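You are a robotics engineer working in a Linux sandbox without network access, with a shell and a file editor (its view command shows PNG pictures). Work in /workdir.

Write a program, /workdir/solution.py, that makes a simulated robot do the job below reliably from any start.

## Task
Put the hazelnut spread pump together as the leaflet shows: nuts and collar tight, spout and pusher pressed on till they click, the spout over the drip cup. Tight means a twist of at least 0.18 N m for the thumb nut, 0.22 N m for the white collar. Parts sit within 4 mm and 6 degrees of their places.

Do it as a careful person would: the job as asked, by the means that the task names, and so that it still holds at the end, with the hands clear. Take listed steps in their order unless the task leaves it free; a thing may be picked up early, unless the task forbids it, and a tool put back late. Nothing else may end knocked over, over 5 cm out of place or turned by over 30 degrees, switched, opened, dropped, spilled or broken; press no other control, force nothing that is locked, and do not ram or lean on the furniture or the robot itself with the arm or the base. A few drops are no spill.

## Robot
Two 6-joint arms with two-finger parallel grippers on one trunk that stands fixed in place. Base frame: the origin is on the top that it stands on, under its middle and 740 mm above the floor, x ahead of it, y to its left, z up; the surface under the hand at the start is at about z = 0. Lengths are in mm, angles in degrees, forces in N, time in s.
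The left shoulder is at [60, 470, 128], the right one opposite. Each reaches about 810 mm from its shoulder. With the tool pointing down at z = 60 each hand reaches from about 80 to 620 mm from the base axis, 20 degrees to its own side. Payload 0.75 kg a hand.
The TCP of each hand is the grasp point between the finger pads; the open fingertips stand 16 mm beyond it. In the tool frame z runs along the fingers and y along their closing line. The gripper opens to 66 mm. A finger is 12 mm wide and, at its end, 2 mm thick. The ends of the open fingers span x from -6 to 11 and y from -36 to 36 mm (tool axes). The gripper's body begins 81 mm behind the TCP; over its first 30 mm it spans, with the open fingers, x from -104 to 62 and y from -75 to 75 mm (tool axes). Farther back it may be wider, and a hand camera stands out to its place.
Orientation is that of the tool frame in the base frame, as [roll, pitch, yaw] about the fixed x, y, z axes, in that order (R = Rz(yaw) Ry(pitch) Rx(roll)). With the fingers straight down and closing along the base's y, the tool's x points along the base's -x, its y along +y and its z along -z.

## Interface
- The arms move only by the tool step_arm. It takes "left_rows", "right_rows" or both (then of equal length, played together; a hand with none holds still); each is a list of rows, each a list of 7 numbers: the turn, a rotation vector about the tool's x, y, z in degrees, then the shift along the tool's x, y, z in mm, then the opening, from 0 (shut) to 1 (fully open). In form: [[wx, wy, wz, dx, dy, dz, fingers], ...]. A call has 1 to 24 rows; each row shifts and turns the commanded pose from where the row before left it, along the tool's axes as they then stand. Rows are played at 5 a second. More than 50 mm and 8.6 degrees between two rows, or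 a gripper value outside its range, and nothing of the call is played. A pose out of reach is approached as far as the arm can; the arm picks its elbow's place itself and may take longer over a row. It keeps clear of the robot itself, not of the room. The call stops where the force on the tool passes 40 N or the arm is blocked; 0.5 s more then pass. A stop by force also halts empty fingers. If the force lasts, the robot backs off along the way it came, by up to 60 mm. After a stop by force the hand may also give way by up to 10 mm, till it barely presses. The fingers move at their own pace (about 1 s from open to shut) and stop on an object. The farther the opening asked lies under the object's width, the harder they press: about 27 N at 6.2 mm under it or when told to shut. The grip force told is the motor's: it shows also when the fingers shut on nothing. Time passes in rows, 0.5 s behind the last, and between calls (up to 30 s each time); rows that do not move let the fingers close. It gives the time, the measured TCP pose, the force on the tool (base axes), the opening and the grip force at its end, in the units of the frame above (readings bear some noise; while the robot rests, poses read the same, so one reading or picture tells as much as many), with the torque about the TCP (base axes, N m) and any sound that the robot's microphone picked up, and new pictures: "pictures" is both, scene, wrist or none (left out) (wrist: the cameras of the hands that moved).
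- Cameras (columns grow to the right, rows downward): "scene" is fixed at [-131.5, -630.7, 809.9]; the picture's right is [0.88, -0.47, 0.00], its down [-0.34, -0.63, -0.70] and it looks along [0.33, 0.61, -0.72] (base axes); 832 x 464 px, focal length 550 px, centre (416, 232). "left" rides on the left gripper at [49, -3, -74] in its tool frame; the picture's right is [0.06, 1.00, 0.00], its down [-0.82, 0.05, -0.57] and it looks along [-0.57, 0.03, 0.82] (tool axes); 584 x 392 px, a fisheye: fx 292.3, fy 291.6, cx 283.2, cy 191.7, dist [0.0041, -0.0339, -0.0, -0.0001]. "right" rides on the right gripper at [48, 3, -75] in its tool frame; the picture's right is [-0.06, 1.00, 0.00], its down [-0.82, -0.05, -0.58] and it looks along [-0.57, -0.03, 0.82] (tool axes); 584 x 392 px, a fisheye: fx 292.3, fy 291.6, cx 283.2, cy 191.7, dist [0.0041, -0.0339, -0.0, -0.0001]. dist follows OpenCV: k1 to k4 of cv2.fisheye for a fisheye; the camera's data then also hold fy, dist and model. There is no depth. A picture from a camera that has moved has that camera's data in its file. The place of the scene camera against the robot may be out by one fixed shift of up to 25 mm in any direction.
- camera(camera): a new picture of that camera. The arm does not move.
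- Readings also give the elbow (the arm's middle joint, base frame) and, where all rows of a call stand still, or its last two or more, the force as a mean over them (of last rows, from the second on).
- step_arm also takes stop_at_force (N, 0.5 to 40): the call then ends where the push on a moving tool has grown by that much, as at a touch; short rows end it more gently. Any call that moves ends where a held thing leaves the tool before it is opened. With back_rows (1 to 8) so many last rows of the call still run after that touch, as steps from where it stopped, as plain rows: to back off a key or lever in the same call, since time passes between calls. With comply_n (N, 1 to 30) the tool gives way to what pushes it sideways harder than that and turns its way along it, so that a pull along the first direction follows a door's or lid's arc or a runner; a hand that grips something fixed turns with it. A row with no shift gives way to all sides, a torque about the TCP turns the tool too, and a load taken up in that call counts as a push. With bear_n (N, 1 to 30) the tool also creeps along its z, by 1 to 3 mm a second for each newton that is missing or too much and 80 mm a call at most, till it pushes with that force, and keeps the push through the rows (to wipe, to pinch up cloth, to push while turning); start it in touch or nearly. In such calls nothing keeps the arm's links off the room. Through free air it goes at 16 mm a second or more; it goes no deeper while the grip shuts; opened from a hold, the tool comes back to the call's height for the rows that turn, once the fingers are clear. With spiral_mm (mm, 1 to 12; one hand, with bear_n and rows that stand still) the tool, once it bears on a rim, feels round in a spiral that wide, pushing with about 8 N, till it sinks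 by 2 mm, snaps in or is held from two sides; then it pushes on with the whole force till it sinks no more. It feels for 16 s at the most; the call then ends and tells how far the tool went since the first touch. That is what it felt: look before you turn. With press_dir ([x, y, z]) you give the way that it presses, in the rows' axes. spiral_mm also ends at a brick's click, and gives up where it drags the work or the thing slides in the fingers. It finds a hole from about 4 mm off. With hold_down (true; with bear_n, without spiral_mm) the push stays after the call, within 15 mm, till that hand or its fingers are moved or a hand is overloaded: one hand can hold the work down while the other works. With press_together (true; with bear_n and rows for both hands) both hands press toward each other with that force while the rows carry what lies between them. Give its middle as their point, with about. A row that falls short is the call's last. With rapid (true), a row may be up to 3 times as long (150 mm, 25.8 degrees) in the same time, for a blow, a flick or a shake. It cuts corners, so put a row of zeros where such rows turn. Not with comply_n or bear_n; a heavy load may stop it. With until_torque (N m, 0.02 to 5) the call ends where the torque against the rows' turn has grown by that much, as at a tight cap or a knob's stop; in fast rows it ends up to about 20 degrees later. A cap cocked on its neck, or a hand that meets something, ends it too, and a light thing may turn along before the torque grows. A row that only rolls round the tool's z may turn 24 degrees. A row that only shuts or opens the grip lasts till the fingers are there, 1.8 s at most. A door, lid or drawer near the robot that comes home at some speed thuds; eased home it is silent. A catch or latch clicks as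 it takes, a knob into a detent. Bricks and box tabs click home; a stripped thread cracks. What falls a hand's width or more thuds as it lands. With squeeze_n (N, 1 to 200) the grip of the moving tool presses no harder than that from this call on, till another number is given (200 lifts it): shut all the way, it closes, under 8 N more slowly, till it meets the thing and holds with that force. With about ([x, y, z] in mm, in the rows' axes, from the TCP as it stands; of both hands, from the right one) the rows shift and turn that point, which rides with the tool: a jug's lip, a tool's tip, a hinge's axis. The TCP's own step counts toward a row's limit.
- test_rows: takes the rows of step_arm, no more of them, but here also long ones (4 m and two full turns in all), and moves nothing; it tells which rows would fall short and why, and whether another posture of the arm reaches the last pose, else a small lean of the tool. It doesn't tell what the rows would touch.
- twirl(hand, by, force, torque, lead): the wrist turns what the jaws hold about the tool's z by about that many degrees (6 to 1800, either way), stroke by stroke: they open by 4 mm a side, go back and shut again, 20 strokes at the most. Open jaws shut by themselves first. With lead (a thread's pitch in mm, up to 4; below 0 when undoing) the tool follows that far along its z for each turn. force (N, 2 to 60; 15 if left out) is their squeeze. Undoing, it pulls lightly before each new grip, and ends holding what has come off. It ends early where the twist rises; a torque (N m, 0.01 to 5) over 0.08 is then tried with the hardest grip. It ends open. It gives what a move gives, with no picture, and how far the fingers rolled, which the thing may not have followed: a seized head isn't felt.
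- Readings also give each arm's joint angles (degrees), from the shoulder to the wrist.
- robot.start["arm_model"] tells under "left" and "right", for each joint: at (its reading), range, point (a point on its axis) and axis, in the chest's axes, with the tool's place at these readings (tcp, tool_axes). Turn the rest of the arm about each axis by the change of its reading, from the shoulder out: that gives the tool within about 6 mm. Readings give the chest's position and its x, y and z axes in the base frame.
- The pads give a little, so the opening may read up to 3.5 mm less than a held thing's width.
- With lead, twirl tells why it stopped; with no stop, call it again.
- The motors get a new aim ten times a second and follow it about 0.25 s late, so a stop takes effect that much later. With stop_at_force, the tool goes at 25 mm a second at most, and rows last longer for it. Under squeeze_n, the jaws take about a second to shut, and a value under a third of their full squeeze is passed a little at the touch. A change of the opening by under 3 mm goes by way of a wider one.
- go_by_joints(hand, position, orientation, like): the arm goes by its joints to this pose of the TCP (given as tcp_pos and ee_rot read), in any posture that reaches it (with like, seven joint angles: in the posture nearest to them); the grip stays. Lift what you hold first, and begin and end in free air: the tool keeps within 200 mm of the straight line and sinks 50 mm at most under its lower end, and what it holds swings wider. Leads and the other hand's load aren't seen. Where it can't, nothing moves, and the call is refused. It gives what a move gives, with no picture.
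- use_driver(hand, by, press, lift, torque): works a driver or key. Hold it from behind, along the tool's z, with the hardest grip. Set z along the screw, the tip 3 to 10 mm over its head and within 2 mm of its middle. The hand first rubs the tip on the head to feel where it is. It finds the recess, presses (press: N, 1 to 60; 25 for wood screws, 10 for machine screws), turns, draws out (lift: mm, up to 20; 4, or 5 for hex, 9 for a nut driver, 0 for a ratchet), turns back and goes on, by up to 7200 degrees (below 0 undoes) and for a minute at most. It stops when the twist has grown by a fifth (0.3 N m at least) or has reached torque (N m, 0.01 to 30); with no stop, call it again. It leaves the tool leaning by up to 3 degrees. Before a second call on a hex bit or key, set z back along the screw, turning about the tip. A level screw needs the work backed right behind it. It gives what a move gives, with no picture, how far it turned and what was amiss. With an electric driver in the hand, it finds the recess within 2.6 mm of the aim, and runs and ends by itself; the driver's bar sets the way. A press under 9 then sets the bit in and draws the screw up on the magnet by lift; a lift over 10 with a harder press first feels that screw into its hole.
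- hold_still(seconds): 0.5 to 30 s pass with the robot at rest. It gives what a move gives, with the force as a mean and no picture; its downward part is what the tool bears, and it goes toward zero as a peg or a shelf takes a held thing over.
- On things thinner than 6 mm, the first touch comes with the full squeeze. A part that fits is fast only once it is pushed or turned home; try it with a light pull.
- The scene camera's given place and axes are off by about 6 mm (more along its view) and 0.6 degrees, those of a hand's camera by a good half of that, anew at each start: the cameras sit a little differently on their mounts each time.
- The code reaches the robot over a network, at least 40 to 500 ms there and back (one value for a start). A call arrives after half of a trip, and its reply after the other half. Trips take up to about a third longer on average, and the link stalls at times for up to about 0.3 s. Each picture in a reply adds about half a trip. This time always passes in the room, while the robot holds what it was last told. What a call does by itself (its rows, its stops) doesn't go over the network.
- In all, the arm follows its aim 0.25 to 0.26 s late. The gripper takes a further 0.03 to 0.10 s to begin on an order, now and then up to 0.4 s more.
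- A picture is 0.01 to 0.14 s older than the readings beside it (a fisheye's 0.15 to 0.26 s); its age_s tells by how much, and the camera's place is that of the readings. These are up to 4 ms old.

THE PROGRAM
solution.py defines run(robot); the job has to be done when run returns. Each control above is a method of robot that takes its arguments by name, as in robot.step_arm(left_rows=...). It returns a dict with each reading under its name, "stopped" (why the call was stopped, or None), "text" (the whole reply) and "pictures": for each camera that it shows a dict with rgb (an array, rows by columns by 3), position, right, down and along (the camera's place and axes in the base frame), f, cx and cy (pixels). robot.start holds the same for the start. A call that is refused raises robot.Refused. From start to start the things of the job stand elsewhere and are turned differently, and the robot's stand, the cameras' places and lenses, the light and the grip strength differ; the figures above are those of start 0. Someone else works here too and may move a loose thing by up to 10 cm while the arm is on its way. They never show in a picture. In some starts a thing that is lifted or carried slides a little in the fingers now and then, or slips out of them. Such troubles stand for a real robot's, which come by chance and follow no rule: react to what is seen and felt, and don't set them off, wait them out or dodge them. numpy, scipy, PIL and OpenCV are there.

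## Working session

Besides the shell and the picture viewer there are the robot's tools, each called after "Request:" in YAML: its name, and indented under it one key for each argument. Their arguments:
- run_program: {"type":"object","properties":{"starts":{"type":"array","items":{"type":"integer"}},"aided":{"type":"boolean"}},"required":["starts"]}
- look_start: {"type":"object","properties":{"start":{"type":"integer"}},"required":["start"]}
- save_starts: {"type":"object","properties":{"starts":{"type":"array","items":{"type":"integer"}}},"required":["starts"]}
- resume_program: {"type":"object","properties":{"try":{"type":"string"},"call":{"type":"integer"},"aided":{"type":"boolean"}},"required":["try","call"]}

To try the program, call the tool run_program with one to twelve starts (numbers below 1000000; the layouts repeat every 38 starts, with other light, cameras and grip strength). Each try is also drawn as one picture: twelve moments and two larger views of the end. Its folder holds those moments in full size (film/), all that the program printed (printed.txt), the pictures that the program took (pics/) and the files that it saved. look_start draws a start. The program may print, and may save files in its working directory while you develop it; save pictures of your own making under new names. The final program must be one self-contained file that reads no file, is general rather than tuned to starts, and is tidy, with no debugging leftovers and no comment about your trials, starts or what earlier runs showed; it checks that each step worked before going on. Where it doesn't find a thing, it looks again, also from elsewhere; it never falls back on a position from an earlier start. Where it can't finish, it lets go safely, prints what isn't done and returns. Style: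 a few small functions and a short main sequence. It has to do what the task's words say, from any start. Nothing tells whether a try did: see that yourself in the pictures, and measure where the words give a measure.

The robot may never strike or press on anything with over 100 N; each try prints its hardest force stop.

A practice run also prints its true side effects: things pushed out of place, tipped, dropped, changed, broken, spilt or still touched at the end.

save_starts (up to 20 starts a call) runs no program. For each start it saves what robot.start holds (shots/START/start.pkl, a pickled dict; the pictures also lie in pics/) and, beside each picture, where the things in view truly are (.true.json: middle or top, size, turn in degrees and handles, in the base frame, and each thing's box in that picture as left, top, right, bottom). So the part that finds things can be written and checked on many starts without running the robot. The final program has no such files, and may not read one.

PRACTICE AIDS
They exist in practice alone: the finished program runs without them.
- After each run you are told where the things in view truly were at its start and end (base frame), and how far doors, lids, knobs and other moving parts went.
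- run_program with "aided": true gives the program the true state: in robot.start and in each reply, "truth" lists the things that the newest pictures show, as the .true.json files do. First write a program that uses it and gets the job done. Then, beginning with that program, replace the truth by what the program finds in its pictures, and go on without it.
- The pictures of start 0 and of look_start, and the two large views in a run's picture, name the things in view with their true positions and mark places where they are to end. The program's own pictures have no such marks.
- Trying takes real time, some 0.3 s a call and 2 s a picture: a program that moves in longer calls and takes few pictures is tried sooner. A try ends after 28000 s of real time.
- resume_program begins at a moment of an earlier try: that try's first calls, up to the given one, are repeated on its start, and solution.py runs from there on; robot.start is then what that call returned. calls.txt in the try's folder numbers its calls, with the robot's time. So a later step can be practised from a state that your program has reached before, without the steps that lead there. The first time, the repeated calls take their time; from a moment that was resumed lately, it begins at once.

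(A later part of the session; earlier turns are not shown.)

```bash
cd /workdir; cat src/f_planning.py src/g_looking.py
```

```text
# ---------------------------------------------------------------- planning

TURNS, LEANS = np.arange(0, 360, 10), np.array([0, 8, 16, 24, 32, 40, 48, 60, 75, 90, -8, -16, -24, -32, -40, -48])
WORK_RANGE = np.array([(-25, 125), (-30, 66), (6, 165), (-120, 120), (15, 122), (-171, 171)])
APPROACH_GAP, RELEASE_GAP, SWING = 18, 10, 20
Grip = collections.namedtuple("Grip", "height width wall", defaults=[0])
Move = collections.namedtuple("Move", "cost hand grip end")
GRIPS = {"drip cup": Grip(12.5, 2.4, (26.5, 34)), "liner": Grip(79, 2.6, 47.8), "cover": Grip(17, 43), "thumb nut": Grip(12.5, 26.3),
         "barrel": Grip(118, 40.5), "ball": Grip(11, 15.5), "spring": Grip(60, 23), "piston": Grip(80, 11.5), "collar": Grip(18, 54),
         "portion ring": Grip(12.5, 23.5), "spout": Grip(36, 10), "pusher": Grip(14, 39.5)}


def grips_of(part):
    """The tool's poses in a part's frame, by turn about the part's axis and by lean, and what speaks against each."""
    height, width, wall = GRIPS[part.name]
    turns, leans, sides = np.meshgrid(TURNS, LEANS, [1, -1] if wall else [0], indexing="ij")
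    off = np.resize(wall, 2)[turns // 90 % 2] * sides
    poses = (turn("z", turns) @ shift(0, off, height + np.minimum(abs(leans), 40) / 20) @ turn("y", 180 - leans)
             @ shift(z=-3.5 * (leans > 50)) @ inv(GRIP_POINT))
    cost = (leans / np.where(leans > 0, 24, 12)) ** 2 + np.where((turns % 90 > 0) & (not np.isscalar(wall)), np.inf, 0)
    cost += 2 * np.cos(np.radians(turns)) ** 2 * (part.name == "cover")  # it cannot rock along the closing line
    balls = BODY_BALLS if wall else np.vstack([BODY_BALLS, finger_balls(width + 4)])
    for solid in part.solids:
        cost[(solid.distance(carry(inv(solid.place) @ poses, balls[:, :3])) < balls[:, 3]).any(-1)] = np.inf
    return poses.reshape(len(TURNS), -1, 4, 4), cost.reshape(len(TURNS), -1)


class Bench:
    """The robot's hands and all that is known of the table."""

    def __init__(self, robot):
        self.robot, self.hands = robot, [Hand(robot, name) for name in SIDES]
        self.hands[0].other, self.hands[1].other = self.hands[::-1]
        self.scene, self.table, self.surveys, self.troubled = [], None, 0, False

    def named(self, name):
        return [thing for thing in self.scene if thing.name == name]

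    @property
    def housing(self):
        return self.named("housing")[0]

    def clearance(self, hand, joints, gap, apart=None, load=()):
        """How near the arm, with points of a load in the tool's frame, comes to anything at each of these joint angles."""
        elbow, wrist, tool = shift(*hand.errors[6:9]) @ np.array(links(hand.side, joints + hand.errors[:6]))
        balls = np.vstack([finger_balls(gap), BODY_BALLS] + [(*point, 3) for point in load])
        forearm = np.linspace(elbow[:, :3, 3], wrist[:, :3, 3], 6, axis=1)
        points, radii = np.hstack([carry(tool, balls[:, :3]), forearm]), np.r_[balls[:, 3], [45] * 6]
        walls = np.where(points[..., 0] > 100, 60 - self.table.distance(carry(inv(self.table.place), points)), 99)
        room = np.minimum(3 * points[..., 2] - 2 * radii, walls)
        for thing in self.scene:
            near = norm(points - thing.centre(), axis=-1) < thing.radius + 90
            if thing is not apart and near.any():
                room[near] = np.minimum(room[near], thing.distance(points[near]))
        return (room - radii).min(1)

    def strain(self, hand, part, tools, lift, gap, slant=0.15):
        """What speaks against each of these tool poses, to be reached from so much above; infinite where one won't do."""
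        cost = np.where(abs(tools[..., 2, 1]) < slant, 0.0, np.inf)
        for height in (lift, lift / 2, 0):
            joints, reach = hand.solve(raised(tools, height))
            cost[((joints < WORK_RANGE[:, 0]) | (joints > WORK_RANGE[:, 1])).any(-1) | (reach > FARTHEST)] = np.inf
            left = np.isfinite(cost)
            if left.any():
                room = self.clearance(hand, joints[left], gap, part)
                cost[left] += (np.where(room < -4, np.inf, 3 / (1 + room.clip(0)) - 5 * room.clip(None, 0)) + (np.maximum(reach[left] - 555, 0) / 45) ** 2
                               + (joints[left, 3] / 120) ** 2 + (joints[left, 5] / 250) ** 2)
        return cost

    def choose_grip(self, part, start, end, lift):
        """The best Move of a part from one pose to another, or to one that looks alike."""
        grips, cost = grips_of(part)
        width, best = GRIPS[part.name].width, Move(np.inf, None, None, None)
        alike = range(len(TURNS)) if part.round else [0] if part.name == "spout" else [0, len(TURNS) // 2]
        for hand in self.hands:
            taking = cost + self.strain(hand, part, start @ grips, 45, min(width + APPROACH_GAP, WIDEST))
            for earlier in part.gripped_as:
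                taking += 2 * np.exp(-norm((start @ grips - earlier)[..., :3, :3], axis=(-1, -2)) ** 2 / 0.6)
            if np.isfinite(taking).any():
                leaving = self.strain(hand, part, end @ grips, lift, min(width + RELEASE_GAP, WIDEST))
                both = np.array([taking + np.roll(leaving, -k, 0) for k in alike])
                k, i, j = np.unravel_index(both.argmin(), both.shape)
                if both.min() < best.cost:
                    best = Move(both.min(), hand, grips[i, j], end @ turn("z", TURNS[alike[k]]))
        return best

    def free_spots(self, part):
        """Upright poses on the table with room around them, first those that both hands reach well."""
        spots = np.transpose(grid(np.arange(100, 501, 25), np.arange(-400, 401, 25), [12]))
        room = np.min([t.distance(spots) for t in self.scene if not t.rides_on(part)]
                      + [-self.table.distance(carry(inv(self.table.place), spots))], 0)
        middle = part.middle * (1, 1, 0)
        spots = spots[room > norm((part.hull - middle)[:, :2], axis=1).max() + 25]
        while len(spots):
            spot = spots[norm((spots - (230, 0, 12)) * (1, 1.5, 0), axis=1).argmin()]
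            spots = spots[norm(spots - spot, axis=1) > 70]
            for yaw in [0] if part.round else range(0, 360 if part.name == "spout" else 180, 60):
                yield shift(*spot[:2]) @ turn("z", yaw) @ shift(*-middle)

    def choose_ferry(self, part, end, lift):
        """The first Move of two that take a part to a pose by way of the table."""
        best, least = Move(np.inf, None, None, None), np.inf
        for count, spot in enumerate(self.free_spots(part)):
            if least < 6 + count / 2:
                break
            if (move := self.choose_grip(part, part.pose, spot, 45)).cost < least:
                if (cost := move.cost + self.choose_grip(part, spot, end, lift).cost) < least:
                    best, least = move, cost
        return best._replace(cost=least)

    def choose_stroke(self, part):
        """The hand, its pose in the part's frame and the rolls from there, for turning a part about its axis."""
        best, rolls, (height, width, _) = (0, None, None, None), np.arange(-150, 151, 10), GRIPS[part.name]
        seat = self.housing.pose @ part.seat
        for hand, lean, aside in itertools.product(self.hands, range(0, 43, 3), (0, 30, -30)):
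            x, y, _ = carry(inv(seat), hand.shoulder)
            middle = (turn("z", np.degrees(np.arctan2(-y, -x)) + aside) @ shift(z=height + lean / 20)
                      @ turn("y", 180 - lean) @ shift(z=-GRIP_POINT[2, 3]))
            tools = seat @ np.concatenate([middle @ turn("z", rolls), turn("z", [SWING, -SWING]) @ middle])
            fine = np.isfinite(self.strain(hand, part, tools, 8, width + RELEASE_GAP, 0.27))
            fine = fine[:-2] & fine[-2:].all()
            first, last = rolls[~fine & (rolls <= 0)].max(initial=-160) + 10, rolls[~fine & (rolls >= 0)].min(initial=160) - 10
            if first <= -20 <= 20 <= last and (merit := (last - first) / (1 + lean / 10 + abs(aside) / 200)) > best[0]:
                best = merit, hand, middle, (first, last)
        if not best[0]:
            raise Trouble(f"no hand can turn the {part.name}")
        return best[1:]

    def go_to(self, hand, pose):
        """Takes a hand to a pose, or somewhat above it, over everything; the other hand makes room."""
        if abs(hand.other.goal - REST).max() > 1:
            self.park(hand.other)
        across = self.way_across(hand, pose)
        hand.play(np.vstack([across, hand.rise(pose, max(hand.tool(across[-1])[2, 3] - pose[2, 3], 0))[-2::-1]]), still=3)

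    def way_across(self, hand, pose):
        """Takes a hand up; gives its path from there to above a pose."""
        hand.start_anew()
        load = carry(hand.load.place, hand.load.hull[::9]) if hand.load else np.zeros((0, 3))
        low, ways = np.vstack([finger_balls(hand.gap())[:, :3], BODY_BALLS[:, :3] * 1.2, load]), []
        for height, tuck in itertools.product(OVER_ALL + np.arange(0, 161, 40), (0, 0.5, 1)):
            up, down = (hand.rise(p, max(height - carry(p, low)[:, 2].min(), 0)) for p in (hand.pose, pose))
            between = (up[-1] + down[-1]) / 2
            between += tuck * (REST - between) * (0, 1, 1, 0, 1, 0)
            across = np.vstack([hand.arc(up[-1], between), hand.arc(between, down[-1])])
            ways.append((self.clearance(hand, np.vstack([up[-1:], across]), hand.gap(), hand.load, load).min(), up, across))
            if ways[-1][0] > 25:
                break
        room, up, across = max(ways, key=lambda way: way[0])
        if room < 25: note("travel", hand.name, len(ways), room)  # dev
        if room < 3:
            raise Trouble("there is no free way for the hand")
        hand.play(up[1:], still=0)
        hand.fix_aim()
        return across

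    def park(self, hand):
        across = self.way_across(hand, hand.tool(REST))
        hand.play(np.vstack([across, hand.arc(across[-1], REST)]))
# ---------------------------------------------------------------- keeping track of things

SURVEY = np.array([REST, (20, -5, 75, -10, 90, -90), (25, 5, 65, -20, 120, -110), (45, -10, 80, -15, 100, -110),
                   (65, 5, 70, -30, 95, -110), (72, -10, 80, -20, 110, -55), (80, -20, 90, 0, 115, 20), (50, 5, 65, 20, 115, 40),
                   (15, 10, 60, 30, 120, 60), (30, -10, 85, 25, 115, 25), (40, -20, 90, 0, 110, -45), (20, -10, 80, 5, 120, -45),
                   (15, -20, 90, -5, 115, -20)])
LARGE = ["housing", "leaflet", "liner", "block", "cover", "barrel", "collar", "drip cup", "pusher"]
SMALL = ["portion ring", "thumb nut", "thumb nut", "piston", "spout", "spring"]
BALL_REST, NOWHERE = shift(93, 0, 27), shift(z=-1000)
AS_HELD, SLIPPED = (0.5, 0.5, 1, 0.25, 0.5, 0.25), (2, 4, 3, 3, 0.8, 3)
IN_VIEW, AS_BEFORE = (0.25, 0.25, 1, 3, 3, 1.5), (0.05, 0.05, 0.1, 0.4, 0.4, 0.3)
PLAY = collections.defaultdict(lambda: (0.5, 0.5, 0.01, 0.6, 0.6, 0.7), {
    "drip cup": (1, 1, 2, 1.5, 1.5, 1), "cover": (0.15, 0.15, 0.4, 0.6, 0.6, 0.3), "barrel": (0.2, 0.2, 0.01, 0.6, 0.6, 0.5),
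    "piston": (2.5, 2.5, 0.01, 1, 1, 1.5), "spout": (2, 2, 4, 1, 1, 1.5), "pusher": (2, 2, 0.01, 1, 1, 1.5)})
SEEN = 0.27


def look_over_table(bench):
    """Pictures of the whole table, by one empty hand after the other; each time from somewhat other places."""
    shots, aside = [], np.sin(2.2 * bench.surveys) * np.array([6, 0, 0, 0, 0, -20])
    bench.surveys += 1
    for hand in [hand for hand in bench.hands if not hand.load]:
        hand.opening = WIDEST
        for joints in SURVEY + aside:
            hand.play(hand.arc(hand.goal, joints), still=3)
            shots.append(hand.look())
        hand.play(hand.arc(hand.goal, REST), still=0)
    return shots


def find_things(bench, plan):
    """Finds all things on the table that these pictures do not show in their known places."""
    missing = []
    for thing in [thing for thing in bench.scene if thing.base is None and thing.name != "stand"]:
        if thing.place is NOWHERE or refit(thing, best_views(plan.shots, thing.centre(), 7), bench.scene, 8) < 0.35:
            thing.put(NOWHERE)
            missing.append(thing)
    for thing in missing:
        merit = find(thing, plan, bench.scene, bench.table)
        note("found", thing.name, merit, thing.pose[:3, 3], thing.pose[2, 2], things=[thing])  # dev
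        if thing.name == "ball" and merit < 0.2:
            thing.base, thing.place = bench.named("block")[0], BALL_REST


def survey(bench):
    """Calibrates the arms and finds all things."""
    for hand in bench.hands:
        hand.play(np.vstack([hand.arc(hand.goal, drawn_in := np.r_[hand.goal[0], REST[1:]]), hand.arc(drawn_in, REST)]))
        hand.fix_aim()
    shots = look_over_table(bench)
    for hand in bench.hands:
        sight_camera(hand, [shot for shot in shots if shot.arm is hand])
    calibrate(bench.hands, shots)
    for hand in bench.hands:
        hand.table_tint = table_tint([shot for shot in shots if shot.arm is hand])
    plan, large = Plan(shots), [Thing(name, NOWHERE) for name in LARGE]
    bench.table, bench.scene = plan.table(), [Thing("stand", np.eye(4))] + large
    find_things(bench, plan)
    recalibrate(bench.hands, shots, bench.scene, [t for t in large if t.name != "leaflet" and t.place is not NOWHERE])
    bench.scene += [Thing(name, NOWHERE) for name in SMALL]
    find_things(bench, plan)
    bench.scene.append(ball := Thing("ball", BALL_REST))
    ball.base = bench.named("block")[0]


def check_on_table(bench, hand, part, earlier=()):
    """Finds a part anew close to where it was, and waits till it keeps still; gives the picture."""
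    thing = part.base or part
    expected = thing.centre()
    for _ in range(5):
        before, shot = thing.centre(), hand.look()
        refit(thing, [*earlier, shot], bench.scene, 3 if earlier else 8, UNDER_HAND)
        merit = match(thing, [shot], bench.scene)
        note("  on table", merit, thing.centre() - before, shot=shot, things=[part])  # dev
        if merit > SEEN and norm(thing.centre() - before) < 3.5:
            return shot
        if merit <= SEEN and not earlier:
            break
        hand.call("hold_still", seconds=1)
        earlier = ()
    thing.missed_at.append(expected)
    thing.put(NOWHERE)
    raise Trouble(f"the {part.name} is not where it was")


def check_load(bench, hand):
    """Finds how the load sits in the fingers: as before, unless another pose fits clearly better. Gives the picture."""
    part, shot, pivot = hand.load, hand.look(), hand.pose @ GRIP_POINT
    before = part.place  # dev
    fit([shot], bench.scene, [(part, pivot, AS_HELD)], passes=(2, 1.5, 1))
    merit, place = match(part, [shot], bench.scene), part.place
    slips = as_pose(np.transpose(grid([0], np.arange(-9, 9.1, 3), [0], np.arange(-5, 5.1), [0], np.arange(-5, 8.1))))
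    slide(part, [shot], bench.scene, about(pivot, slips))
    fit([shot], bench.scene, [(part, pivot, SLIPPED)])
    slipped = match(part, [shot], bench.scene)
    other = as_steps(inv(GRIP_POINT) @ part.place @ inv(before) @ GRIP_POINT)  # dev
    if slipped < merit + (0.2 if part.name in ("ball", "spring") else 0.08):
        part.place = place
    note("  load", merit, slipped, hand.gap(), as_steps(inv(GRIP_POINT) @ place @ inv(before) @ GRIP_POINT), "kept" if part.place is place else "SLIP", other, shot=shot, things=[part])  # dev
    if not hand.holds() or max(merit, slipped) < 0.15:
        raise Trouble(f"the {part.name} does not sit in the fingers")
    return shot


def measure_pump(bench, shots):
    """Finds the pump, and each part within its play, as these shots have it: so the arm's remaining errors drop out."""
    housing, parts, before = bench.housing, [t for t in bench.scene if t.base is bench.housing], bench.housing.pose
    housing.lay_down()
    for part in parts:
        part.place = part.seat
    slide(housing, shots, bench.scene, sideways(7))
    pivots = [(part, part.pose @ shift(z=110 * (part.name == "barrel")), PLAY[part.name]) for part in parts]
    fit(shots, bench.scene, [(housing, housing.pose @ shift(z=100), IN_VIEW)] + pivots, CAMERA_SLACK)
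    merit = match(housing, shots, bench.scene)
    for shot in shots: note("  pump", merit, as_steps(inv(before) @ housing.pose), shot=shot, things=[housing] + parts, parts=True)  # dev
    if merit < SEEN:
        housing.put(before)
        raise Trouble("the pump is not where it was")
    return shots


def view_pump(bench, hand, tool):
    """Measures the pump with the empty hand, from either side of a tool pose over it; gives the pictures."""
    spot = np.minimum(tool[:3, 3], (np.inf, np.inf, 100))
    for height, dip in sorted(itertools.product(range(25, 200, 20), range(0, 61, 15)), key=sum):
        dipped = tool @ about(shift(*WRIST_POINT), turn("y", dip))
        views = np.array([hand.rise(dipped @ shift(y=y), height)[-1] for y in (0, 35, -35)])
        _, down, along = carry(inv(hand.tool(views[0]) @ hand.mount()), spot)
        if down > -0.5 * along and bench.clearance(hand, views, WIDEST).min() > 15:
            break
    else:
        raise Trouble("the hand finds no view of the pump")
    note("view", height, dip)  # dev
    hand.opening, shots = WIDEST, []
    bench.go_to(hand, hand.tool(views[0]))
    for joints in views[1:]:
        hand.play(hand.arc(hand.goal, joints), still=3)
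        shots.append(hand.look())
    return measure_pump(bench, shots)


def check_seat(bench, hand, part):
    """Looks whether a part sits in the pump: from where the hand is and, in doubt, from elsewhere."""
    with contextlib.suppress(Trouble):
        if match(part, measure_pump(bench, [hand.look()]), bench.scene) > SEEN or part.name in ("ball", "spring"):
            return
    if match(part, view_pump(bench, hand, raised(hand.pose, -50)), bench.scene, trust=30) < SEEN:
        part.put(NOWHERE)
        raise Trouble(f"the {part.name} is not in its place")
```

```bash
cd /workdir; cat src/h_handling.py src/i_job.py
```

```text
# ---------------------------------------------------------------- handling parts

SEARCH = ((0, 3), (1.5, 3), (-1.5, 4), (3, 4), (0, 6))  # offsets toward the camera, and how widely to feel round there


def take(bench, hand, part, grip):
    """Grips a part where it is and lifts it."""
    hand.opening = min(GRIPS[part.name].width + APPROACH_GAP, WIDEST)
    bench.go_to(hand, raised(part.pose @ grip, 40))
    shot = check_on_table(bench, hand, part)
    part.gripped_as.append(part.pose @ grip)
    hand.settle(part.pose @ grip, near=0.8)
    check_on_table(bench, hand, part, [shot])
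    hand.settle(part.pose @ grip, near=2)
    hand.grip(0)
    aside = (inv(grip) @ inv(part.pose) @ hand.pose)[1, 3]
    hand.load, hand.taken_from = part, (part.pose, part.base)
    part.put(shift(*hand.pose[:3, 1] * aside) @ part.pose, hand)
    hand.lift(55)
    check_load(bench, hand)


def bring(bench, hand, pose):
    """Takes the load to a pose in free air and looks how it sits now; gives the picture."""
    bench.go_to(hand, pose @ inv(hand.load.place))
    return check_load(bench, hand)


def tips_of(part):
    """The points of a held part that have to hit their mark, in the tool's frame."""
    return (part.place @ np.array(STUDS if part.name == "cover" else [np.eye(4)]))[:, :3, 3]


def feel_round(hand, radius, off=(0, 0, 0)):
    """Rubs the load round from the wrist, in a spiral out and in again, and turns it to and fro a little."""
    centre, tip, poses = hand.meant(), tips_of(hand.load).mean(0), []
    for share in np.linspace(0, 1, 33)[1:]:
        turned = about(shift(*carry(centre, tip)), turn("z", 1.5 * np.sin(16 * np.pi * share))) @ centre
        poses.append(swung(turned, WRIST_POINT, tip, off + radius * np.sin(np.pi * share) * turn("z", 1000 * share)[:3, 0]))
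    hand.play(hand.solve(np.array(poses))[0], still=3)


def descend(hand, target, entry, end):
    """Lowers the load till it bears on something or is past its end; gives its height over the target."""
    part, heights, clicks = hand.load, [np.inf], hand.clicks
    tool, tip = target @ inv(part.place), tips_of(part).mean(0)
    while (height := part.pose[2, 3] - target[2, 3]) > end - 2.5 and hand.clicks == clicks:
        note("    lower", height, "push", hand.push(), (carry(hand.pose, tips_of(part)) - carry(tool, tips_of(part)))[:, :2].ravel(), as_steps(inv(tool) @ hand.pose)[:3], hand.joints() - hand.goal - hand.bias, things=[part])  # dev
        if not hand.holds():
            raise Trouble(f"the {part.name} has left the fingers")
        if hand.push() > (3 if height > heights[-1] - 1.2 else 6) or sum(h < height + 2 for h in heights) > 7:
            break
        heights.append(height)
        drop = 2.5 if height > entry - 5 or hand.push() > 1.5 else np.clip((height - end) / 2, 2.5, 12)
        hand.nudge(tool, tip, drop, 0.5 * (height > entry + 2))
    return height


def lower(hand, target, entry, end, short=3.5):
    """Lowers the load, which enters at one height over the target and rests at another; it feels for the way in."""
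    part, tips = hand.load, tips_of(hand.load)
    to_camera = unit(hand.pose[:3, 0] * (1, 1, 0))
    for aside, radius in SEARCH:
        shifted = shift(*aside * to_camera) @ target
        if outside := part.pose[2, 3] - target[2, 3] > entry - 4:
            hand.settle(raised(shifted, entry + 5) @ inv(part.place), tips)
        if descend(hand, shifted, entry, end) < end + short:
            return
        off = (carry(shifted @ inv(part.place), tips) - carry(hand.pose, tips)).mean(0) * (1, 1, 0)
        note("   feel", aside, radius, off)  # dev
        feel_round(hand, radius, off * (outside and norm(off) < 4))
        if descend(hand, shifted, entry, end) < end + short:
            return
        hand.ease()
    raise Trouble(f"the {part.name} does not go in")


def press_home(hand, target):
    """Presses the load down, harder and harder, till it has clicked."""
    part, before = hand.load, np.inf
    tool, tip = target @ inv(part.place), tips_of(part).mean(0)
    for force in (12, 20, 30):
        for _ in range(20):
            height = part.pose[2, 3] - target[2, 3]
            note("    press", height, "push", hand.push(), (carry(hand.pose, tip) - carry(tool, tip))[:2], as_steps(inv(tool) @ hand.pose)[:3], hand.joints() - hand.goal - hand.bias, things=[part])  # dev
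            if hand.clicks:
                return
            if hand.push() > force or height < -28:
                break
            blocked, before = height > before - 1 and hand.push() > 2, height
            hand.nudge(tool, tip, 0.5 if blocked else 2, 0.4, 2 * blocked)
        feel_round(hand, 2.5)


def let_go(hand):
    hand.load = None
    hand.ease()
    hand.grip(hand.gap() + RELEASE_GAP)
    hand.lift(50)


def set_down(bench, hand, pose, base=None):
    """Puts the load down on the table, or on a thing."""
    with contextlib.suppress(Trouble):
        bring(bench, hand, raised(pose, 30))
    if norm((hand.load.pose - pose)[:2, 3]) > 20:
        raise Trouble(f"the {hand.load.name} cannot be put down")
    hand.settle(raised(pose, 8) @ inv(hand.load.place), tips_of(hand.load), near=1)
    for _ in range(3):
        if descend(hand, pose, 0, 0) < 2.5:
            break
    hand.load.put(pose, base)
    let_go(hand)


def shut_on(hand, part, squeeze=200):
    hand.grip(0, squeeze)
    if not hand.spans(part):
        raise Trouble(f"the fingers have missed the {part.name}")


def tighten(hand, part, axis):
    """Turns on in small steps, till the twist is well over what is asked for; gives the most twist and the turn."""
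    thread, twists = THREADS[part.name], [0]
    shut_on(hand, part)
    while len(twists) < 9 and twists[-1] < 1.7 * thread.tight:
        hand.play([hand.solve(about(axis, turn("z", -thread.step)) @ hand.meant())[0]], still=1)
        twists.append(hand.twist())
    note("  tighten", np.round(twists, 2).tolist(), hand.gap(), hand.reply[hand.name + "_ft_force"], things=[part])  # dev
    return max(twists), thread.step * (len(twists) - 1)


def screw(bench, part):
    """Turns a part down its thread, stroke by stroke, and tightens it: the twist has to show in several grips."""
    hand, middle, (first, last) = bench.choose_stroke(part)
    thread, home, opened = THREADS[part.name], SEATS[part.name], GRIPS[part.name].width + RELEASE_GAP
    lean, twists, meets = np.degrees(np.arccos(min(-middle[2, 2], 1))), [], part.seat[2, 3] <= home
    note("strokes", hand.name, first, last, lean, hand.solve(bench.housing.pose @ part.seat @ middle))  # dev

    def axis():
        return moved_to(bench.housing.pose @ part.seat, part.pose[:3, 3])

    def roll():
        return as_steps(inv(axis() @ middle) @ hand.meant())[2]

    hand.opening = min(opened, WIDEST)
    bench.go_to(hand, raised(axis() @ middle, 25))
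    for count in range(int(500 * (part.seat[2, 3] - home) / thread.pitch / (last - first)) + 14):
        if count % 4 == 0:
            hand.roll(-roll(), still=3)
            measure_pump(bench, [hand.look()])
        hand.roll((-SWING if meets else first) - roll(), still=2)
        if meets:
            start = axis() @ turn("z", SWING) @ middle
            hand.play(hand.arc(hand.goal, hand.solve(moved_to(start, hand.meant()[:3, 3]))[0]))
            hand.settle(start, near=0.9)
            twist, turned = tighten(hand, part, axis())
            if meets := twist > 0.5 * thread.tight:
                twists.append(twist)
            if sum(t > thread.tight * max(1.1, 1.6 - 0.08 * len(twists)) for t in twists) > 1 + lean / 12:
                let_go(hand)
                return check_seat(bench, hand, part)
        else:
            hand.settle(axis() @ middle @ turn("z", first), near=1.1)
            shut_on(hand, part, thread.squeeze if lean < 7 else 12)
            to_go = 360 * (part.seat[2, 3] - home) / thread.pitch
            stopped = not hand.roll(last - first, 24 if to_go > last - first + 100 else 10, until_torque=0.12)
            turned = (roll() - first) * (1 - lean / 200)
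            meets = to_go - turned < 400 * stopped
            note("  stroke", count, turned, stopped, meets, hand.twist(), (hand.pose - axis() @ middle)[:3, 3], hand.gap(), things=[part])  # dev
        part.place = part.seat = raised(part.seat, max(-thread.pitch * turned / 360, home - part.seat[2, 3]))
        hand.grip(opened)
    raise Trouble(f"the {part.name} does not get tight")
# ---------------------------------------------------------------- the job

Step = collections.namedtuple("Step", "name onto spot entry end")
Thread = collections.namedtuple("Thread", "pitch tight squeeze step")
SEATS = {"drip cup": 7, "liner": 13.5, "cover": 107, "thumb nut": 113, "barrel": 23, "ball": 30, "spring": 32, "piston": 99.5,
         "collar": 121, "portion ring": 149, "spout": 177.5, "pusher": 203}
THREADS = {"thumb nut": Thread(1, 0.18, 200, 5), "collar": Thread(2.7, 0.22, 16, 2.5)}
CLICKING = ("spout", "pusher")
STEPS = [Step("drip cup", "housing", (0, -102), 2, 0), Step("liner", "housing", (0, 0), 69, 0), Step("cover", "housing", (0, 0), 20, 0),
         Step("thumb nut", "housing", (72, 0), 14, 6), Step("thumb nut", "housing", (-72, 0), 14, 6),
         Step("barrel", "cover", (0, 0), 108, 0), Step("ball", "barrel", (0, 0), 116, 119), Step("spring", "barrel", (0, 0), 113, 68),
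         Step("piston", "barrel", (0, 0), 45.5, 0), Step("collar", "piston", (0, 0), 70.5, 5.5), Step("portion ring", "piston", (0, 0), 42.5, 0),
         Step("spout", "piston", (0, 0), 16, 0), Step("pusher", "spout", (0, 0), 12, 0)]


def target_of(bench, step, seat):
    """The seat in the pump, shifted with the top of the part that it goes onto."""
    onto, pose = bench.named(step.onto)[0], bench.housing.pose @ seat
    if onto is bench.housing:
        return pose
    top = (0, 0, onto.hull[:, 2].max())
    return shift(*(carry(onto.pose, top) - carry(bench.housing.pose @ onto.seat, top))[:2]) @ pose


def choose_move(bench, step, part):
    end = bench.housing.pose @ shift(*step.spot, SEATS[step.name] + step.end)
    return bench.choose_grip(part, part.pose, end, max(step.entry - step.end, 0) + 20)


def fetch(bench, step, part):
    """Takes a part in a grip that also suits its seat, if need be by way of the table; gives the seat as turned for that grip."""
    move = choose_move(bench, step, part)
    if part.name in ("spring", "portion ring") and part.pose[2, 2] < 0.5:
        end_for_end = shift(*part.middle) @ turn("y", 180) @ shift(*-part.middle)
        part.put(part.pose @ end_for_end)
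        if move.cost < (other := choose_move(bench, step, part)).cost:
            part.put(part.pose @ end_for_end)
        move = min(move, other, key=lambda m: m.cost)
    if move.cost > 9 and part.name != "ball":
        end = bench.housing.pose @ shift(*step.spot, SEATS[step.name] + step.end)
        ferry = bench.choose_ferry(part, end, max(step.entry - step.end, 0) + 20)
        note("ferry?", move.cost, ferry.cost)  # dev
        if ferry.cost + 4 < move.cost:
            note("== ferry", step.name, ferry.hand.name, ferry.end[:3, 3], "lean", np.degrees(np.arcsin(-ferry.grip[2, 0])))  # dev
            take(bench, ferry.hand, part, ferry.grip)
            set_down(bench, ferry.hand, ferry.end)
            move = choose_move(bench, step, part)
    if move.hand is None:
        raise Trouble(f"no hand can take the {part.name} to its place")
    note("==", step.name, move.cost, move.hand.name, move.hand.solve(part.pose @ move.grip), move.hand.solve(move.end @ move.grip), "lean", np.degrees(np.arcsin(-move.grip[2, 0])))  # dev
    seat = raised(inv(bench.housing.pose) @ move.end, -step.end)
    view_pump(bench, move.hand, raised(move.end, step.entry - step.end) @ move.grip)
    take(bench, move.hand, part, move.grip)
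    return seat


def insert(bench, step, part, seat):
    """Brings the held part into its seat and lets it go there."""
    hand, housing = part.base, bench.housing
    shot = bring(bench, hand, raised(target_of(bench, step, seat), step.entry + 18))
    before = housing.pose  # dev
    fit([shot], bench.scene, [(housing, housing.pose @ shift(z=100), AS_BEFORE)], passes=(2.5, 1.5, 1))
    merit = match(housing, [shot], bench.scene, trust=30)
    note("  over", merit, as_steps(inv(before) @ housing.pose), shot=shot, things=[t for t in bench.scene if t.rides_on(housing)] + [part])  # dev
    if merit < SEEN:
        raise Trouble("the pump is not where it was")
    target, hand.clicks = target_of(bench, step, seat), 0
    if part.name in CLICKING:
        lower(hand, target, step.entry, step.end, short=step.entry - 4)
        with contextlib.suppress(Trouble):
            press_home(hand, target)
        if not hand.clicks:
            raise Trouble(f"the {part.name} does not click")
    else:
        for _ in range(3):
            lower(hand, target, step.entry, step.end)
            check_load(bench, hand)
            if part.pose[2, 3] - target[2, 3] < step.end + 5:
                break
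        else:
            raise Trouble(f"the {part.name} slides in the fingers")
    part.base, part.place = housing, raised(seat, step.end * (part.name in THREADS))
    part.seat = part.place
    let_go(hand)
    check_seat(bench, hand, part)


def clear_hands(bench):
    """Puts back what the hands hold, and takes them out of the way."""
    for hand in bench.hands:
        if hand.holds():
            hand.lift(40)
            set_down(bench, hand, *hand.taken_from)
        elif hand.opening == 0:
            if hand.load:
                hand.load.put(NOWHERE)
            let_go(hand)
    for hand in bench.hands:
        bench.park(hand)


def do_step(bench, step):
    """Does a step of the leaflet, as far as it is not done; after trouble it first looks over the table."""
    if bench.troubled:
        clear_hands(bench)
        find_things(bench, Plan(look_over_table(bench)))
    loose = [t for t in bench.named(step.name) if t.base is not bench.housing]
    part = next((t for t in bench.named(step.name) if t not in loose and np.allclose(t.seat[:2, 3], step.spot)), None)
    if part is None:
        part = min(loose, key=lambda t: choose_move(bench, step, t).cost) if len(loose) > 1 else loose[0]
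        insert(bench, step, part, fetch(bench, step, part))
    if part.name in THREADS:
        screw(bench, part)


def persist(work, bench, *details):
    """Does some work, trying again after trouble; tells whether it got done."""
    for attempt in range(ATTEMPTS):
        bench.troubled = attempt > 0
        try:
            work(bench, *details)
            return True
        except (Trouble, bench.robot.Refused) as trouble:
            print(f"Trouble: {trouble}")
            note("TROUBLE", trouble)  # dev
    return False


ATTEMPTS = 5


def run(robot):
    bench, to_do = Bench(robot), STEPS
    if persist(survey, bench):
        to_do = list(itertools.dropwhile(lambda step: persist(do_step, bench, step), STEPS))
        persist(clear_hands, bench)
    print("Not done: " + ", ".join(step.name for step in to_do) if to_do else "The pump is put together.")
```

```bash
cd /workdir; cat dev/fake.py dev/t_find.py dev/env.py dev/ed.py dev/lg.sh dev/common.py; cat dev/t_bundle.py
```

```text
"""A stand-in robot with sticking joints and simple contacts, and perfect sight: for the logic alone."""
import sys,glob,pickle,time,os,traceback
sys.path.insert(0,'/workdir/dev')
for f in sorted(glob.glob('/workdir/src/*.py')): exec(compile(open(f).read(),f,'exec'))
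exec(open('/workdir/dev/common.py').read())
from truth import things as truths0
np.set_printoptions(precision=1,suppress=True,linewidth=200)
FR=float(os.environ.get('FR',1));ROOM=os.environ.get('ROOM','');VERB=os.environ.get('V','');NOTES=[];LOG=[]
def note(*a,**k):
    a=[round(float(x),2) if isinstance(x,(float,np.floating)) else x for x in a];NOTES.append(a)
    if VERB=='2' or VERB and not k.get('quiet'): print(f'[{R.calls} {R.t:.0f}]',*a)
def truths(s):
    f=f'/workdir/dev/cache/layout{s}.pkl'
    return pickle.load(open(f,'rb')) if os.path.exists(f) else truths0(s)
class Fake:
    class Refused(Exception): pass
    def __init__(s,n):
        s.start=pickle.load(open(f'/workdir/shots/{n}/start.pkl','rb'));s.rng=np.random.default_rng(n);s.t=0;s.calls=0;s.pics=0;s.bench=None;s.turned={};s.room=[]
        s.q={};s.aim={};s.gap={h:66. for h in SIDES};s.F={h:0 for h in SIDES};s.tw={h:0 for h in SIDES};s.clicked=set();s.held={h:None for h in SIDES}
        for h in SIDES: s.q[h]=np.delete(s.start[h+'_joint angles'],2).astype(float);s.aim[h]=links(SIDES[h],s.q[h])[2]
    def follow(s,h):
        qa,reach=joints_for(SIDES[h],s.aim[h]);assert reach<605.5,reach
        assert (qa>JOINT_RANGE[:,0]-4).all() and (qa<JOINT_RANGE[:,1]+1).all(),qa
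        r=np.hypot(*(s.aim[h][:2,3]-(60,470*SIDES[h])));w=(.4+.0019*r)*FR;lo=np.array([-.2,0.2,-.3,-.25,-.3,-.4]);hi=np.array([.2,2*w,.9*FR,.25,.3,.4]);q0=s.q[h]
        n=abs(s.rng.normal(0,1,6))*[.04,.15,.15,.1,.12,.12];s.text=''
        def move(a): return np.where(q0<a+lo,a+lo+n,np.where(q0>a+hi,a+hi-n,q0))
        q=move(qa);s.F[h]=0
        hand=[x for x in s.bench.hands if x.name==h][0] if s.bench else None
        if hand and hand.load:
            part=hand.load;P=links(SIDES[h],q)[2]@part.place;H=s.bench.housing.pose;loc=carry(inv(H),P[:3,3]);floor=P[2,3]-carry(P,part.hull)[:,2].min()+(27 if part.name=='ball' else 0);soft=0
            for st in STEPS:
                if st.name==part.name and norm(loc[:2]-st.spot)<10: floor=SEATS[st.name]+(st.end if st.name in THREADS else 3 if st.name in CLICKING and part not in s.clicked else 0);soft=st.name in CLICKING
            def z(q): return (links(SIDES[h],q)[2]@part.place)[...,2,3]
            if P[2,3]<floor:
                lev=(z(q)-z(q+np.eye(6)))/np.radians(1000);a,b=0,60
                for _ in range(14):
                    F=(a+b)/2;q=move(qa-F*lev/STIFFNESS);a,b=(F,b) if z(q)<floor-soft*np.clip(2*(F-3),0,13) else (a,F)
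                s.F[h]=F
                if soft and F>14 and part not in s.clicked: s.clicked.add(part);s.text='sound: a click'
        s.q[h]=q;s.down=3.3 if (q-qa)[2]<.1 or (q-qa)[1]<.5 else -3
        if hand and s.bench.table and 'ball' in [t.name for t in s.bench.scene] and s.calls%1==0 and not hand.load and ROOM:
            s.room.append((s.bench.clearance(hand,q[None],s.gap[h],s.apart)[0],s.calls,s.apart and s.apart.name,False))
    apart=None
    def reply(s,stopped=None):
        r=dict(stopped=stopped,text=getattr(s,'text',''),time=s.t);s.calls+=1;s.t+=.25
        for h in SIDES:
            P=links(SIDES[h],s.q[h])[2];r[h+'_tcp_pos']=np.round(P[:3,3],1);r[h+'_ee_rot']=np.round(Rotation.from_matrix(P[:3,:3]).as_euler('xyz',degrees=True),1)
            r[h+'_ft_force']=[0,0,getattr(s,'down',0)+s.F[h]];r[h+'_ft_torque']=-P[:3,2]*(s.tw[h]+s.rng.normal(0,.02));r[h+'_finger_gap']=s.gap[h];r[h+'_joint angles']=np.insert(s.q[h],2,0)
        return r
    def step_arm(s,until_torque=None,squeeze_n=None,**kw):
        (k,rows),=kw.items();h=k[:-5];assert 1<=len(rows)<=24;said=''
        for row in rows:
            pure=row[0]==row[1]==0 and not any(row[3:6]);assert norm(row[:3])<=(24 if pure else 8.6) and norm(row[3:6])<=50 and 0<=row[6]<=1,row
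            s.t+=.2;s.aim[h]=s.aim[h]@as_pose(row[:6]);s.follow(h);said+=s.text;g=row[6]*66
            if g==0 and s.held[h] is None:
                p=carry(links(SIDES[h],s.q[h])[2],GRIP_POINT[:3,3]);c=[t for t in s.bench.scene if t.name in GRIPS]
                s.held[h]=min(c,key=lambda t:abs(norm(carry(t.pose,(0,0,GRIPS[t.name].height))-p)-np.mean(GRIPS[t.name].wall)*(t is s.apart))+20*(t is not s.apart))
            if g>0: s.held[h]=None;s.tw[h]=0
            g=GRIPS[s.held[h].name].width if s.held[h] else g
            if not any(row[:6]): s.t+=abs(g-s.gap[h])/66
            s.gap[h]=g;p=s.held[h]
            if p and pure and p.name in THREADS and p.base is s.bench.housing:
                full=2210 if p.name!='collar' else 1200;s.turned[p]=min(s.turned.get(p,0)+row[2],full+35);s.tw[h]=.04+max(s.turned[p]-full,0)*.011
                if until_torque and s.tw[h]>.04+until_torque:
                    for x in SIDES: s.aim[x]=links(SIDES[x],s.q[x])[2]
                    s.t+=.75;return s.reply('torque')
        s.t+=.5;s.text=said;return s.reply()
    def go_by_joints(s,hand,position,orientation,like):
        s.aim[hand]=shift(*position);s.aim[hand][:3,:3]=Rotation.from_euler('xyz',orientation,degrees=True).as_matrix();s.follow(hand);s.t+=.5;return s.reply()
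    def hold_still(s,seconds): s.t+=seconds;return s.reply()
def look(self): R.pics+=1;R.t+=.7;return None
Hand.look=look
def slide(*a,**k): pass
def fit(*a,**k): pass
def match(*a,**k): return .6
def true_thing(t):
    th=Thing(NAMES[t['name']],true_pose(t))
    if t['tilt']>20: th.put(shift(*t['centre'][:2])@turn('z',t['yaw'])@th.resting(TILTS[th.name][1]))
    return th
def survey(bench):
    R.bench=bench
    for hand in bench.hands:
        hand.play(np.vstack([hand.arc(hand.goal, drawn_in := np.r_[hand.goal[0], REST[1:]]), hand.arc(drawn_in, REST)]));hand.fix_aim()
    bench.table=Solid('table',(410,590),-5000,5000,0,shift(300,0));T=[true_thing(t) for t in truths(R.n) if t['name'] in NAMES]
    bench.scene+=T
    for b in bench.named('ball'): b.put(b.pose,bench.named('block')[0]) if bench.named('block') else None
    R.apart=None;look_over_table(bench)
def find_things(*a): pass
def Plan(*a): pass
_choose=choose_move;_take=take;_screw=screw
def take(bench,hand,part,grip): R.apart=part;return _take(bench,hand,part,grip)
def screw(bench,part): R.apart=part;return _screw(bench,part)
ATTEMPTS=1
if __name__=='__main__':
  for n in eval('np.r_['+sys.argv[1]+']'):
    R=Fake(n);R.n=n;NOTES.clear();t0=time.process_time();b=Bench(R);survey(b);out=[]
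    have=[t.name for t in b.scene];miss=[x for x in set(EASIEST_FIRST+['ball']) if have.count(x)<(EASIEST_FIRST+['ball']).count(x)]
    if 'housing' in miss: print(n,'no housing');continue
    for st in STEPS:
        t=R.t;k=len(NOTES)
        if not [x for x in b.named(st.name) if x.base is not b.housing] or (st.name=='ball' and 'block' in miss): ok=None
        else:
            try: ok=do_step(b,st)
            except Exception: traceback.print_exc();ok=False
        if not ok:
            for h in b.hands: h.load=None;h.opening=66
            x=([x for x in b.named(st.name) if x.base is not b.housing] or [Thing(st.name)])[0]
            if x not in b.scene: b.scene.append(x)
            x.base=b.housing;x.place=x.seat=shift(*st.spot,SEATS[st.name])
        N=NOTES[k:];e=[a for a in N if a[0]=='==']
        out.append(f"{st.name[:4]} "+('-' if ok is None else ('' if ok else 'FAIL ')+(f"{e[0][2]:.1f}{e[0][3][0]}{e[0][-1]:.0f}" if e else '')+''.join(' FERRY' for a in N if a[0]=='== ferry')+''.join(f" s{a[1][0]}{a[2]}:{a[3]}/{a[4]:.0f}" for a in N if a[0]=='strokes')+f" {R.t-t:.0f}s"))
    clear_hands(b);S=[a[1] for a in NOTES if a[0]=='settled' and a[1]]
    print(n,f"T {R.t:.0f} calls {R.calls} pics {R.pics} cpu {time.process_time()-t0:.0f} settle {np.mean(S):.1f}/{max(S)} room",[(round(r[0],1),)+r[1:3] for r in sorted([r for r in R.room if not r[3]],key=lambda r:r[0])[:1]],'|',' | '.join(out),flush=True)
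from env import *
import env
ORDER=['housing','leaflet','liner','block','cover','barrel','collar','drip cup','pusher','portion ring','thumb nut','thumb nut','piston','spout','spring']
for s in map(int,sys.argv[1:]) if sys.argv[1:] else SURVEYS:
    arms,S=surveyed(s);t0=time.time();plan=Plan(S);t1=time.time();table=plan.table();scene=[Thing('stand',np.eye(4))]+[Thing(n,NOWHERE) for n in ORDER];out=[]
    for t in scene[1:]:
        env.LOG=L=[];n=t.name;t2=time.time();m=find(t,plan,scene,table)
        if t.pose[2,3]<-500: out.append(f'{n[:4]} NONE');continue
        T=[x for x in truths(s) if NAMES[x['name']]==n]
        def err(p): return min(norm((carry(p,t.middle)-x['centre'])[:2]) for x in T)
        bad=[(l*1,e) for _,tl,l,e,p in L if err(p)>15];good=[(l,e) for _,tl,l,e,p in L if np.allclose(p,t.pose)][0];b=max(bad+[(0,0)],key=lambda b:b[0]**.5*b[1])
        yaw=(np.degrees(np.arctan2(t.pose[1,0],t.pose[0,0]))-T[0]['yaw']+180)%360-180
        out.append(f"{n[:4]} {err(t.pose):.0f}{'' if t.round else f'/{yaw:.0f}'} {good[0]:.2f},{good[1]:.2f}"+(f" ({b[0]:.2f},{b[1]:.2f})" if b[0]**.5*b[1]>.5*m else '')+(' WRONG' if err(t.pose)>15 else '')+(f' {time.time()-t2:.0f}s' if len(sys.argv)==2 else ''))
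    print(s,carry(table.place,[(*table.size,0),(*-np.array(table.size),0)])[:,:2].round().tolist(),round(t1-t0),round(time.time()-t1),' | '.join(out),flush=True)
import sys,glob,pickle,time,os
sys.path.insert(0,'/workdir/dev')
for f in sorted(glob.glob('/workdir/src/*.py')): exec(compile(open(f).read(),f,'exec'))
from lab import load
from mont import mont
from truth import things as truths
np.set_printoptions(precision=2,suppress=True,linewidth=200)
SURVEYS={s:f'/workdir/runs/014_start{s}' for s in (0,1,6,8,19,27,36)}|{s:f'/workdir/runs/015_start{s}' for s in (2,3,10,29,37)}
def shots_of(run,arms=None):
    L=load(run);arms=arms or [Arm(h,L[0][2]) for h in SIDES];S=[]
    for n,kw,r in L[1:]:
        for a in arms:
            if 'time' in r: a.reply=r
            if a.name in r.get('pictures',{}): S.append(Shot(a,r['pictures'][a.name]));S[-1].truth=r.get('truth')
    return arms,S
exec(open('/workdir/dev/common.py').read())
def note(*a,**k): pass
LOG=[]
def true_scene(s):
    return [Thing(NAMES[t['name']],true_pose(t)) for t in truths(s) if t['name'] in NAMES and NAMES[t['name']] in SHAPES and t['tilt']<5]
def surveyed(s):
    arms,S=shots_of(SURVEYS[s])
    for a,(e,m) in zip(arms,pickle.load(open(SURVEYS[s]+'/cal.pkl','rb'))): a.errors,a.sighted=e,m
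    for x in S: x.mask_fingers()
    for a in arms: a.table_tint=table_tint([x for x in S if x.arm is a])
    return arms,S
_t0=truths
def truths(s):
    if s not in SURVEYS: return _t0(s)
    f=SURVEYS[s]+'/truth.pkl'
    if not os.path.exists(f):
        T={(t['name'],tuple(t['centre'])):t for t in _t0(s)}
        for n,kw,r in load(SURVEYS[s]):
            for t in r.get('truth',[]):
                if not any(k[0]==t['name'] and norm(np.array(k[1])-t['centre'])<5 for k in T): T[(t['name'],tuple(t['centre']))]=t
        pickle.dump(list(T.values()),open(f,'wb'))
    return pickle.load(open(f,'rb'))
def sub(f,a,b,n=1):
    f='/workdir/'+f;s=open(f).read();assert s.count(a)>=1,(f,a);open(f,'w').write(s.replace(a,b) if n==0 else s.replace(a,b,n))
def between(f,a,b,new):
    f='/workdir/'+f;s=open(f).read();i=s.index(a);j=s.index(b,i) if b else len(s);open(f,'w').write(s[:i]+new+s[j:])
#!/bin/bash
# lg.sh RUN FROMCALL TOCALL [pattern to drop] [width]
awk -v a=$2 -v b=$3 '{ if (match($0,/^\[[0-9]+ /)) c=substr($0,2,RLENGTH-2)+0; else if ($1=="TEXT"||$1=="STOP") c=$2+0; if (c>=a && c<=b) print }' /workdir/runs/$1/log.txt | grep -v "${4:-      settle\|found\|  lower \|allow a\|stops so}" | sed 's/array//g; s/  */ /g; s/\[ /[/g; s/ \]/]/g; s/\([0-9]\.[0-9]\)[0-9]\{4,\}/\1/g; s/out of reach, approached as far as the arm can//; s/ spri:0.00\| ball:0.00//g' | cut -c1-${5:-210}
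NAMES={'pump housing':'housing','yellow liner':'liner','pump cover':'cover','white barrel':'barrel','valve ball':'ball','return spring':'spring','blue piston':'piston','red portion ring':'portion ring','drip cup':'drip cup','thumb nut':'thumb nut','white collar':'collar','steel spout':'spout','brown pusher':'pusher','draining block':'block','pump leaflet':'leaflet'}
def true_pose(t):
    n=NAMES[t['name']];M=shift(*t['centre'][:2],t['foot_top_z'][0])@turn('z',t['yaw'])
    if n=='housing': M=M@shift(y=37)
    if n=='spout': M=M@shift(y=48)
    return M
def draw(shot,things,scene,z=2,crop=None):
    im=cv2.resize(shot.rgb[...,::-1],None,fx=z,fy=z,interpolation=cv2.INTER_CUBIC)
    if things:
        o,p,u,n,w=shot.outline(things,scene)
        for a in np.round((u+.5)*z-.5).astype(int): cv2.circle(im,tuple(map(int,a)),1 if z>1 else 0,(0,255,0),-1)
    if crop is not None:
        c=(shot.pixels(carry(inv(shot.camera()),crop[0]))*z).astype(int);h=crop[1]//2
        im=np.pad(im,((h,h),(h,h),(0,0)));c=np.clip(c,0,np.array(im.shape[1::-1])-2*h);im=im[c[1]:c[1]+2*h,c[0]:c[0]+2*h]
    return im[::-1,::-1].copy()
from env import *
def survey_of(s):
    run=f'/workdir/runs/028_start{s}';f=run+'/svy.pkl'
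    if not os.path.exists(f):
        L=load(run);pickle.dump([L[0]]+[(n,kw,{k:v for k,v in r.items()}) for n,kw,r in L[1:60]],open(f,'wb'))
    L=pickle.load(open(f,'rb'));arms=[Arm(h,L[0][2]) for h in SIDES];S=[]
    for n,kw,r in L[1:]:
        for a in arms:
            if 'time' in r: a.reply=r
            if a.name in r.get('pictures',{}): S.append(Shot(a,r['pictures'][a.name]));S[-1].truth=r.get('truth')
    st=pickle.load(open(run+'/survey.pkl','rb'))
    for a,d in zip(arms,st['hands']): a.errors,a.sighted=d['errors'].copy(),d['sighted']
    for x in S: x.mask_fingers()
    scene=[Thing(n,p) for n,b,p,_ in st['scene'] if b is None]
    return arms,S[:26],scene
def score(s,arms,scene=None,S=None):
    C=pickle.load(open(f'/workdir/runs/028_start{s}/truecam.pkl','rb'));E=[];A={a.name:a for a in arms}
    for k,h,q,gap,cam,m,sd in C:
        if m<60 or sd[3:].max()>.55: continue
        a=A[h];mine=a.tool(q)@a.mount();p=carry(inv(a.mount()),(0,0,30));E.append(np.r_[carry(mine,p)-carry(cam,p),a.side])
    E=np.array(E);return ' '.join(f"{'LR'[i]}{(E[:,3]==sd).sum():2d} {np.median(E[E[:,3]==sd,:3],0).round(1)} ±{(1.5*np.median(abs(E[E[:,3]==sd,:3]-np.median(E[E[:,3]==sd,:3],0)),0)).round(1)}" for i,sd in enumerate((1,-1)) if (E[:,3]==sd).any())
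def recal(arms,shots,scene,things,doubt,slack0):
    def cams(errors):
        for arm,own in zip(arms,errors.reshape(2,-1)): arm.errors=own
        return np.array([s.camera() for s in shots])
    e=np.concatenate([a.errors for a in arms]);c0=cams(e)
    eff=np.array([as_steps(inv(c0)@cams(e+d)).ravel() for d in np.eye(24)*.01]).T*100;cams(e)
    slack=eff@doubt@eff.T+np.diag(np.tile(slack0,len(shots))**2)
    fit(shots,scene,[(t,shift(*t.centre()),ON_TABLE) for t in things],slack,passes=(3,2,1.5,1))
    steps=as_steps(inv(c0)@cams(e)).ravel()
    for s in shots: s.error=np.eye(4)
    de=doubt@eff.T@np.linalg.solve(slack,steps);cams(e+de);return de,(steps-eff@de).reshape(-1,6).std(0)
if __name__=='__main__':
  for s in sys.argv[1:]:
    arms,S,scene=survey_of(s);print(s,'old ',score(s,arms));e0=[a.errors.copy() for a in arms];p0=[t.place.copy() for t in scene]
    doubt=calibrate(arms,S)
    for name,D,sl in (('x4',doubt*4,CAMERA_SLACK),('x100',doubt*100,CAMERA_SLACK),('prior',np.diag(np.tile(ERROR_SPREAD,2)**2.),CAMERA_SLACK)):
        for a,e in zip(arms,e0): a.errors=e.copy()
        for t,p in zip(scene,p0): t.place=p.copy()
        t0=time.time();de,res=recal(arms,S,scene,[t for t in scene if t.name not in('stand','leaflet','spring','spout') and t.place[2,3]>-500],D,sl)
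        print(s,name,score(s,arms),'res',res,f'{time.time()-t0:.0f}s',flush=True)
```

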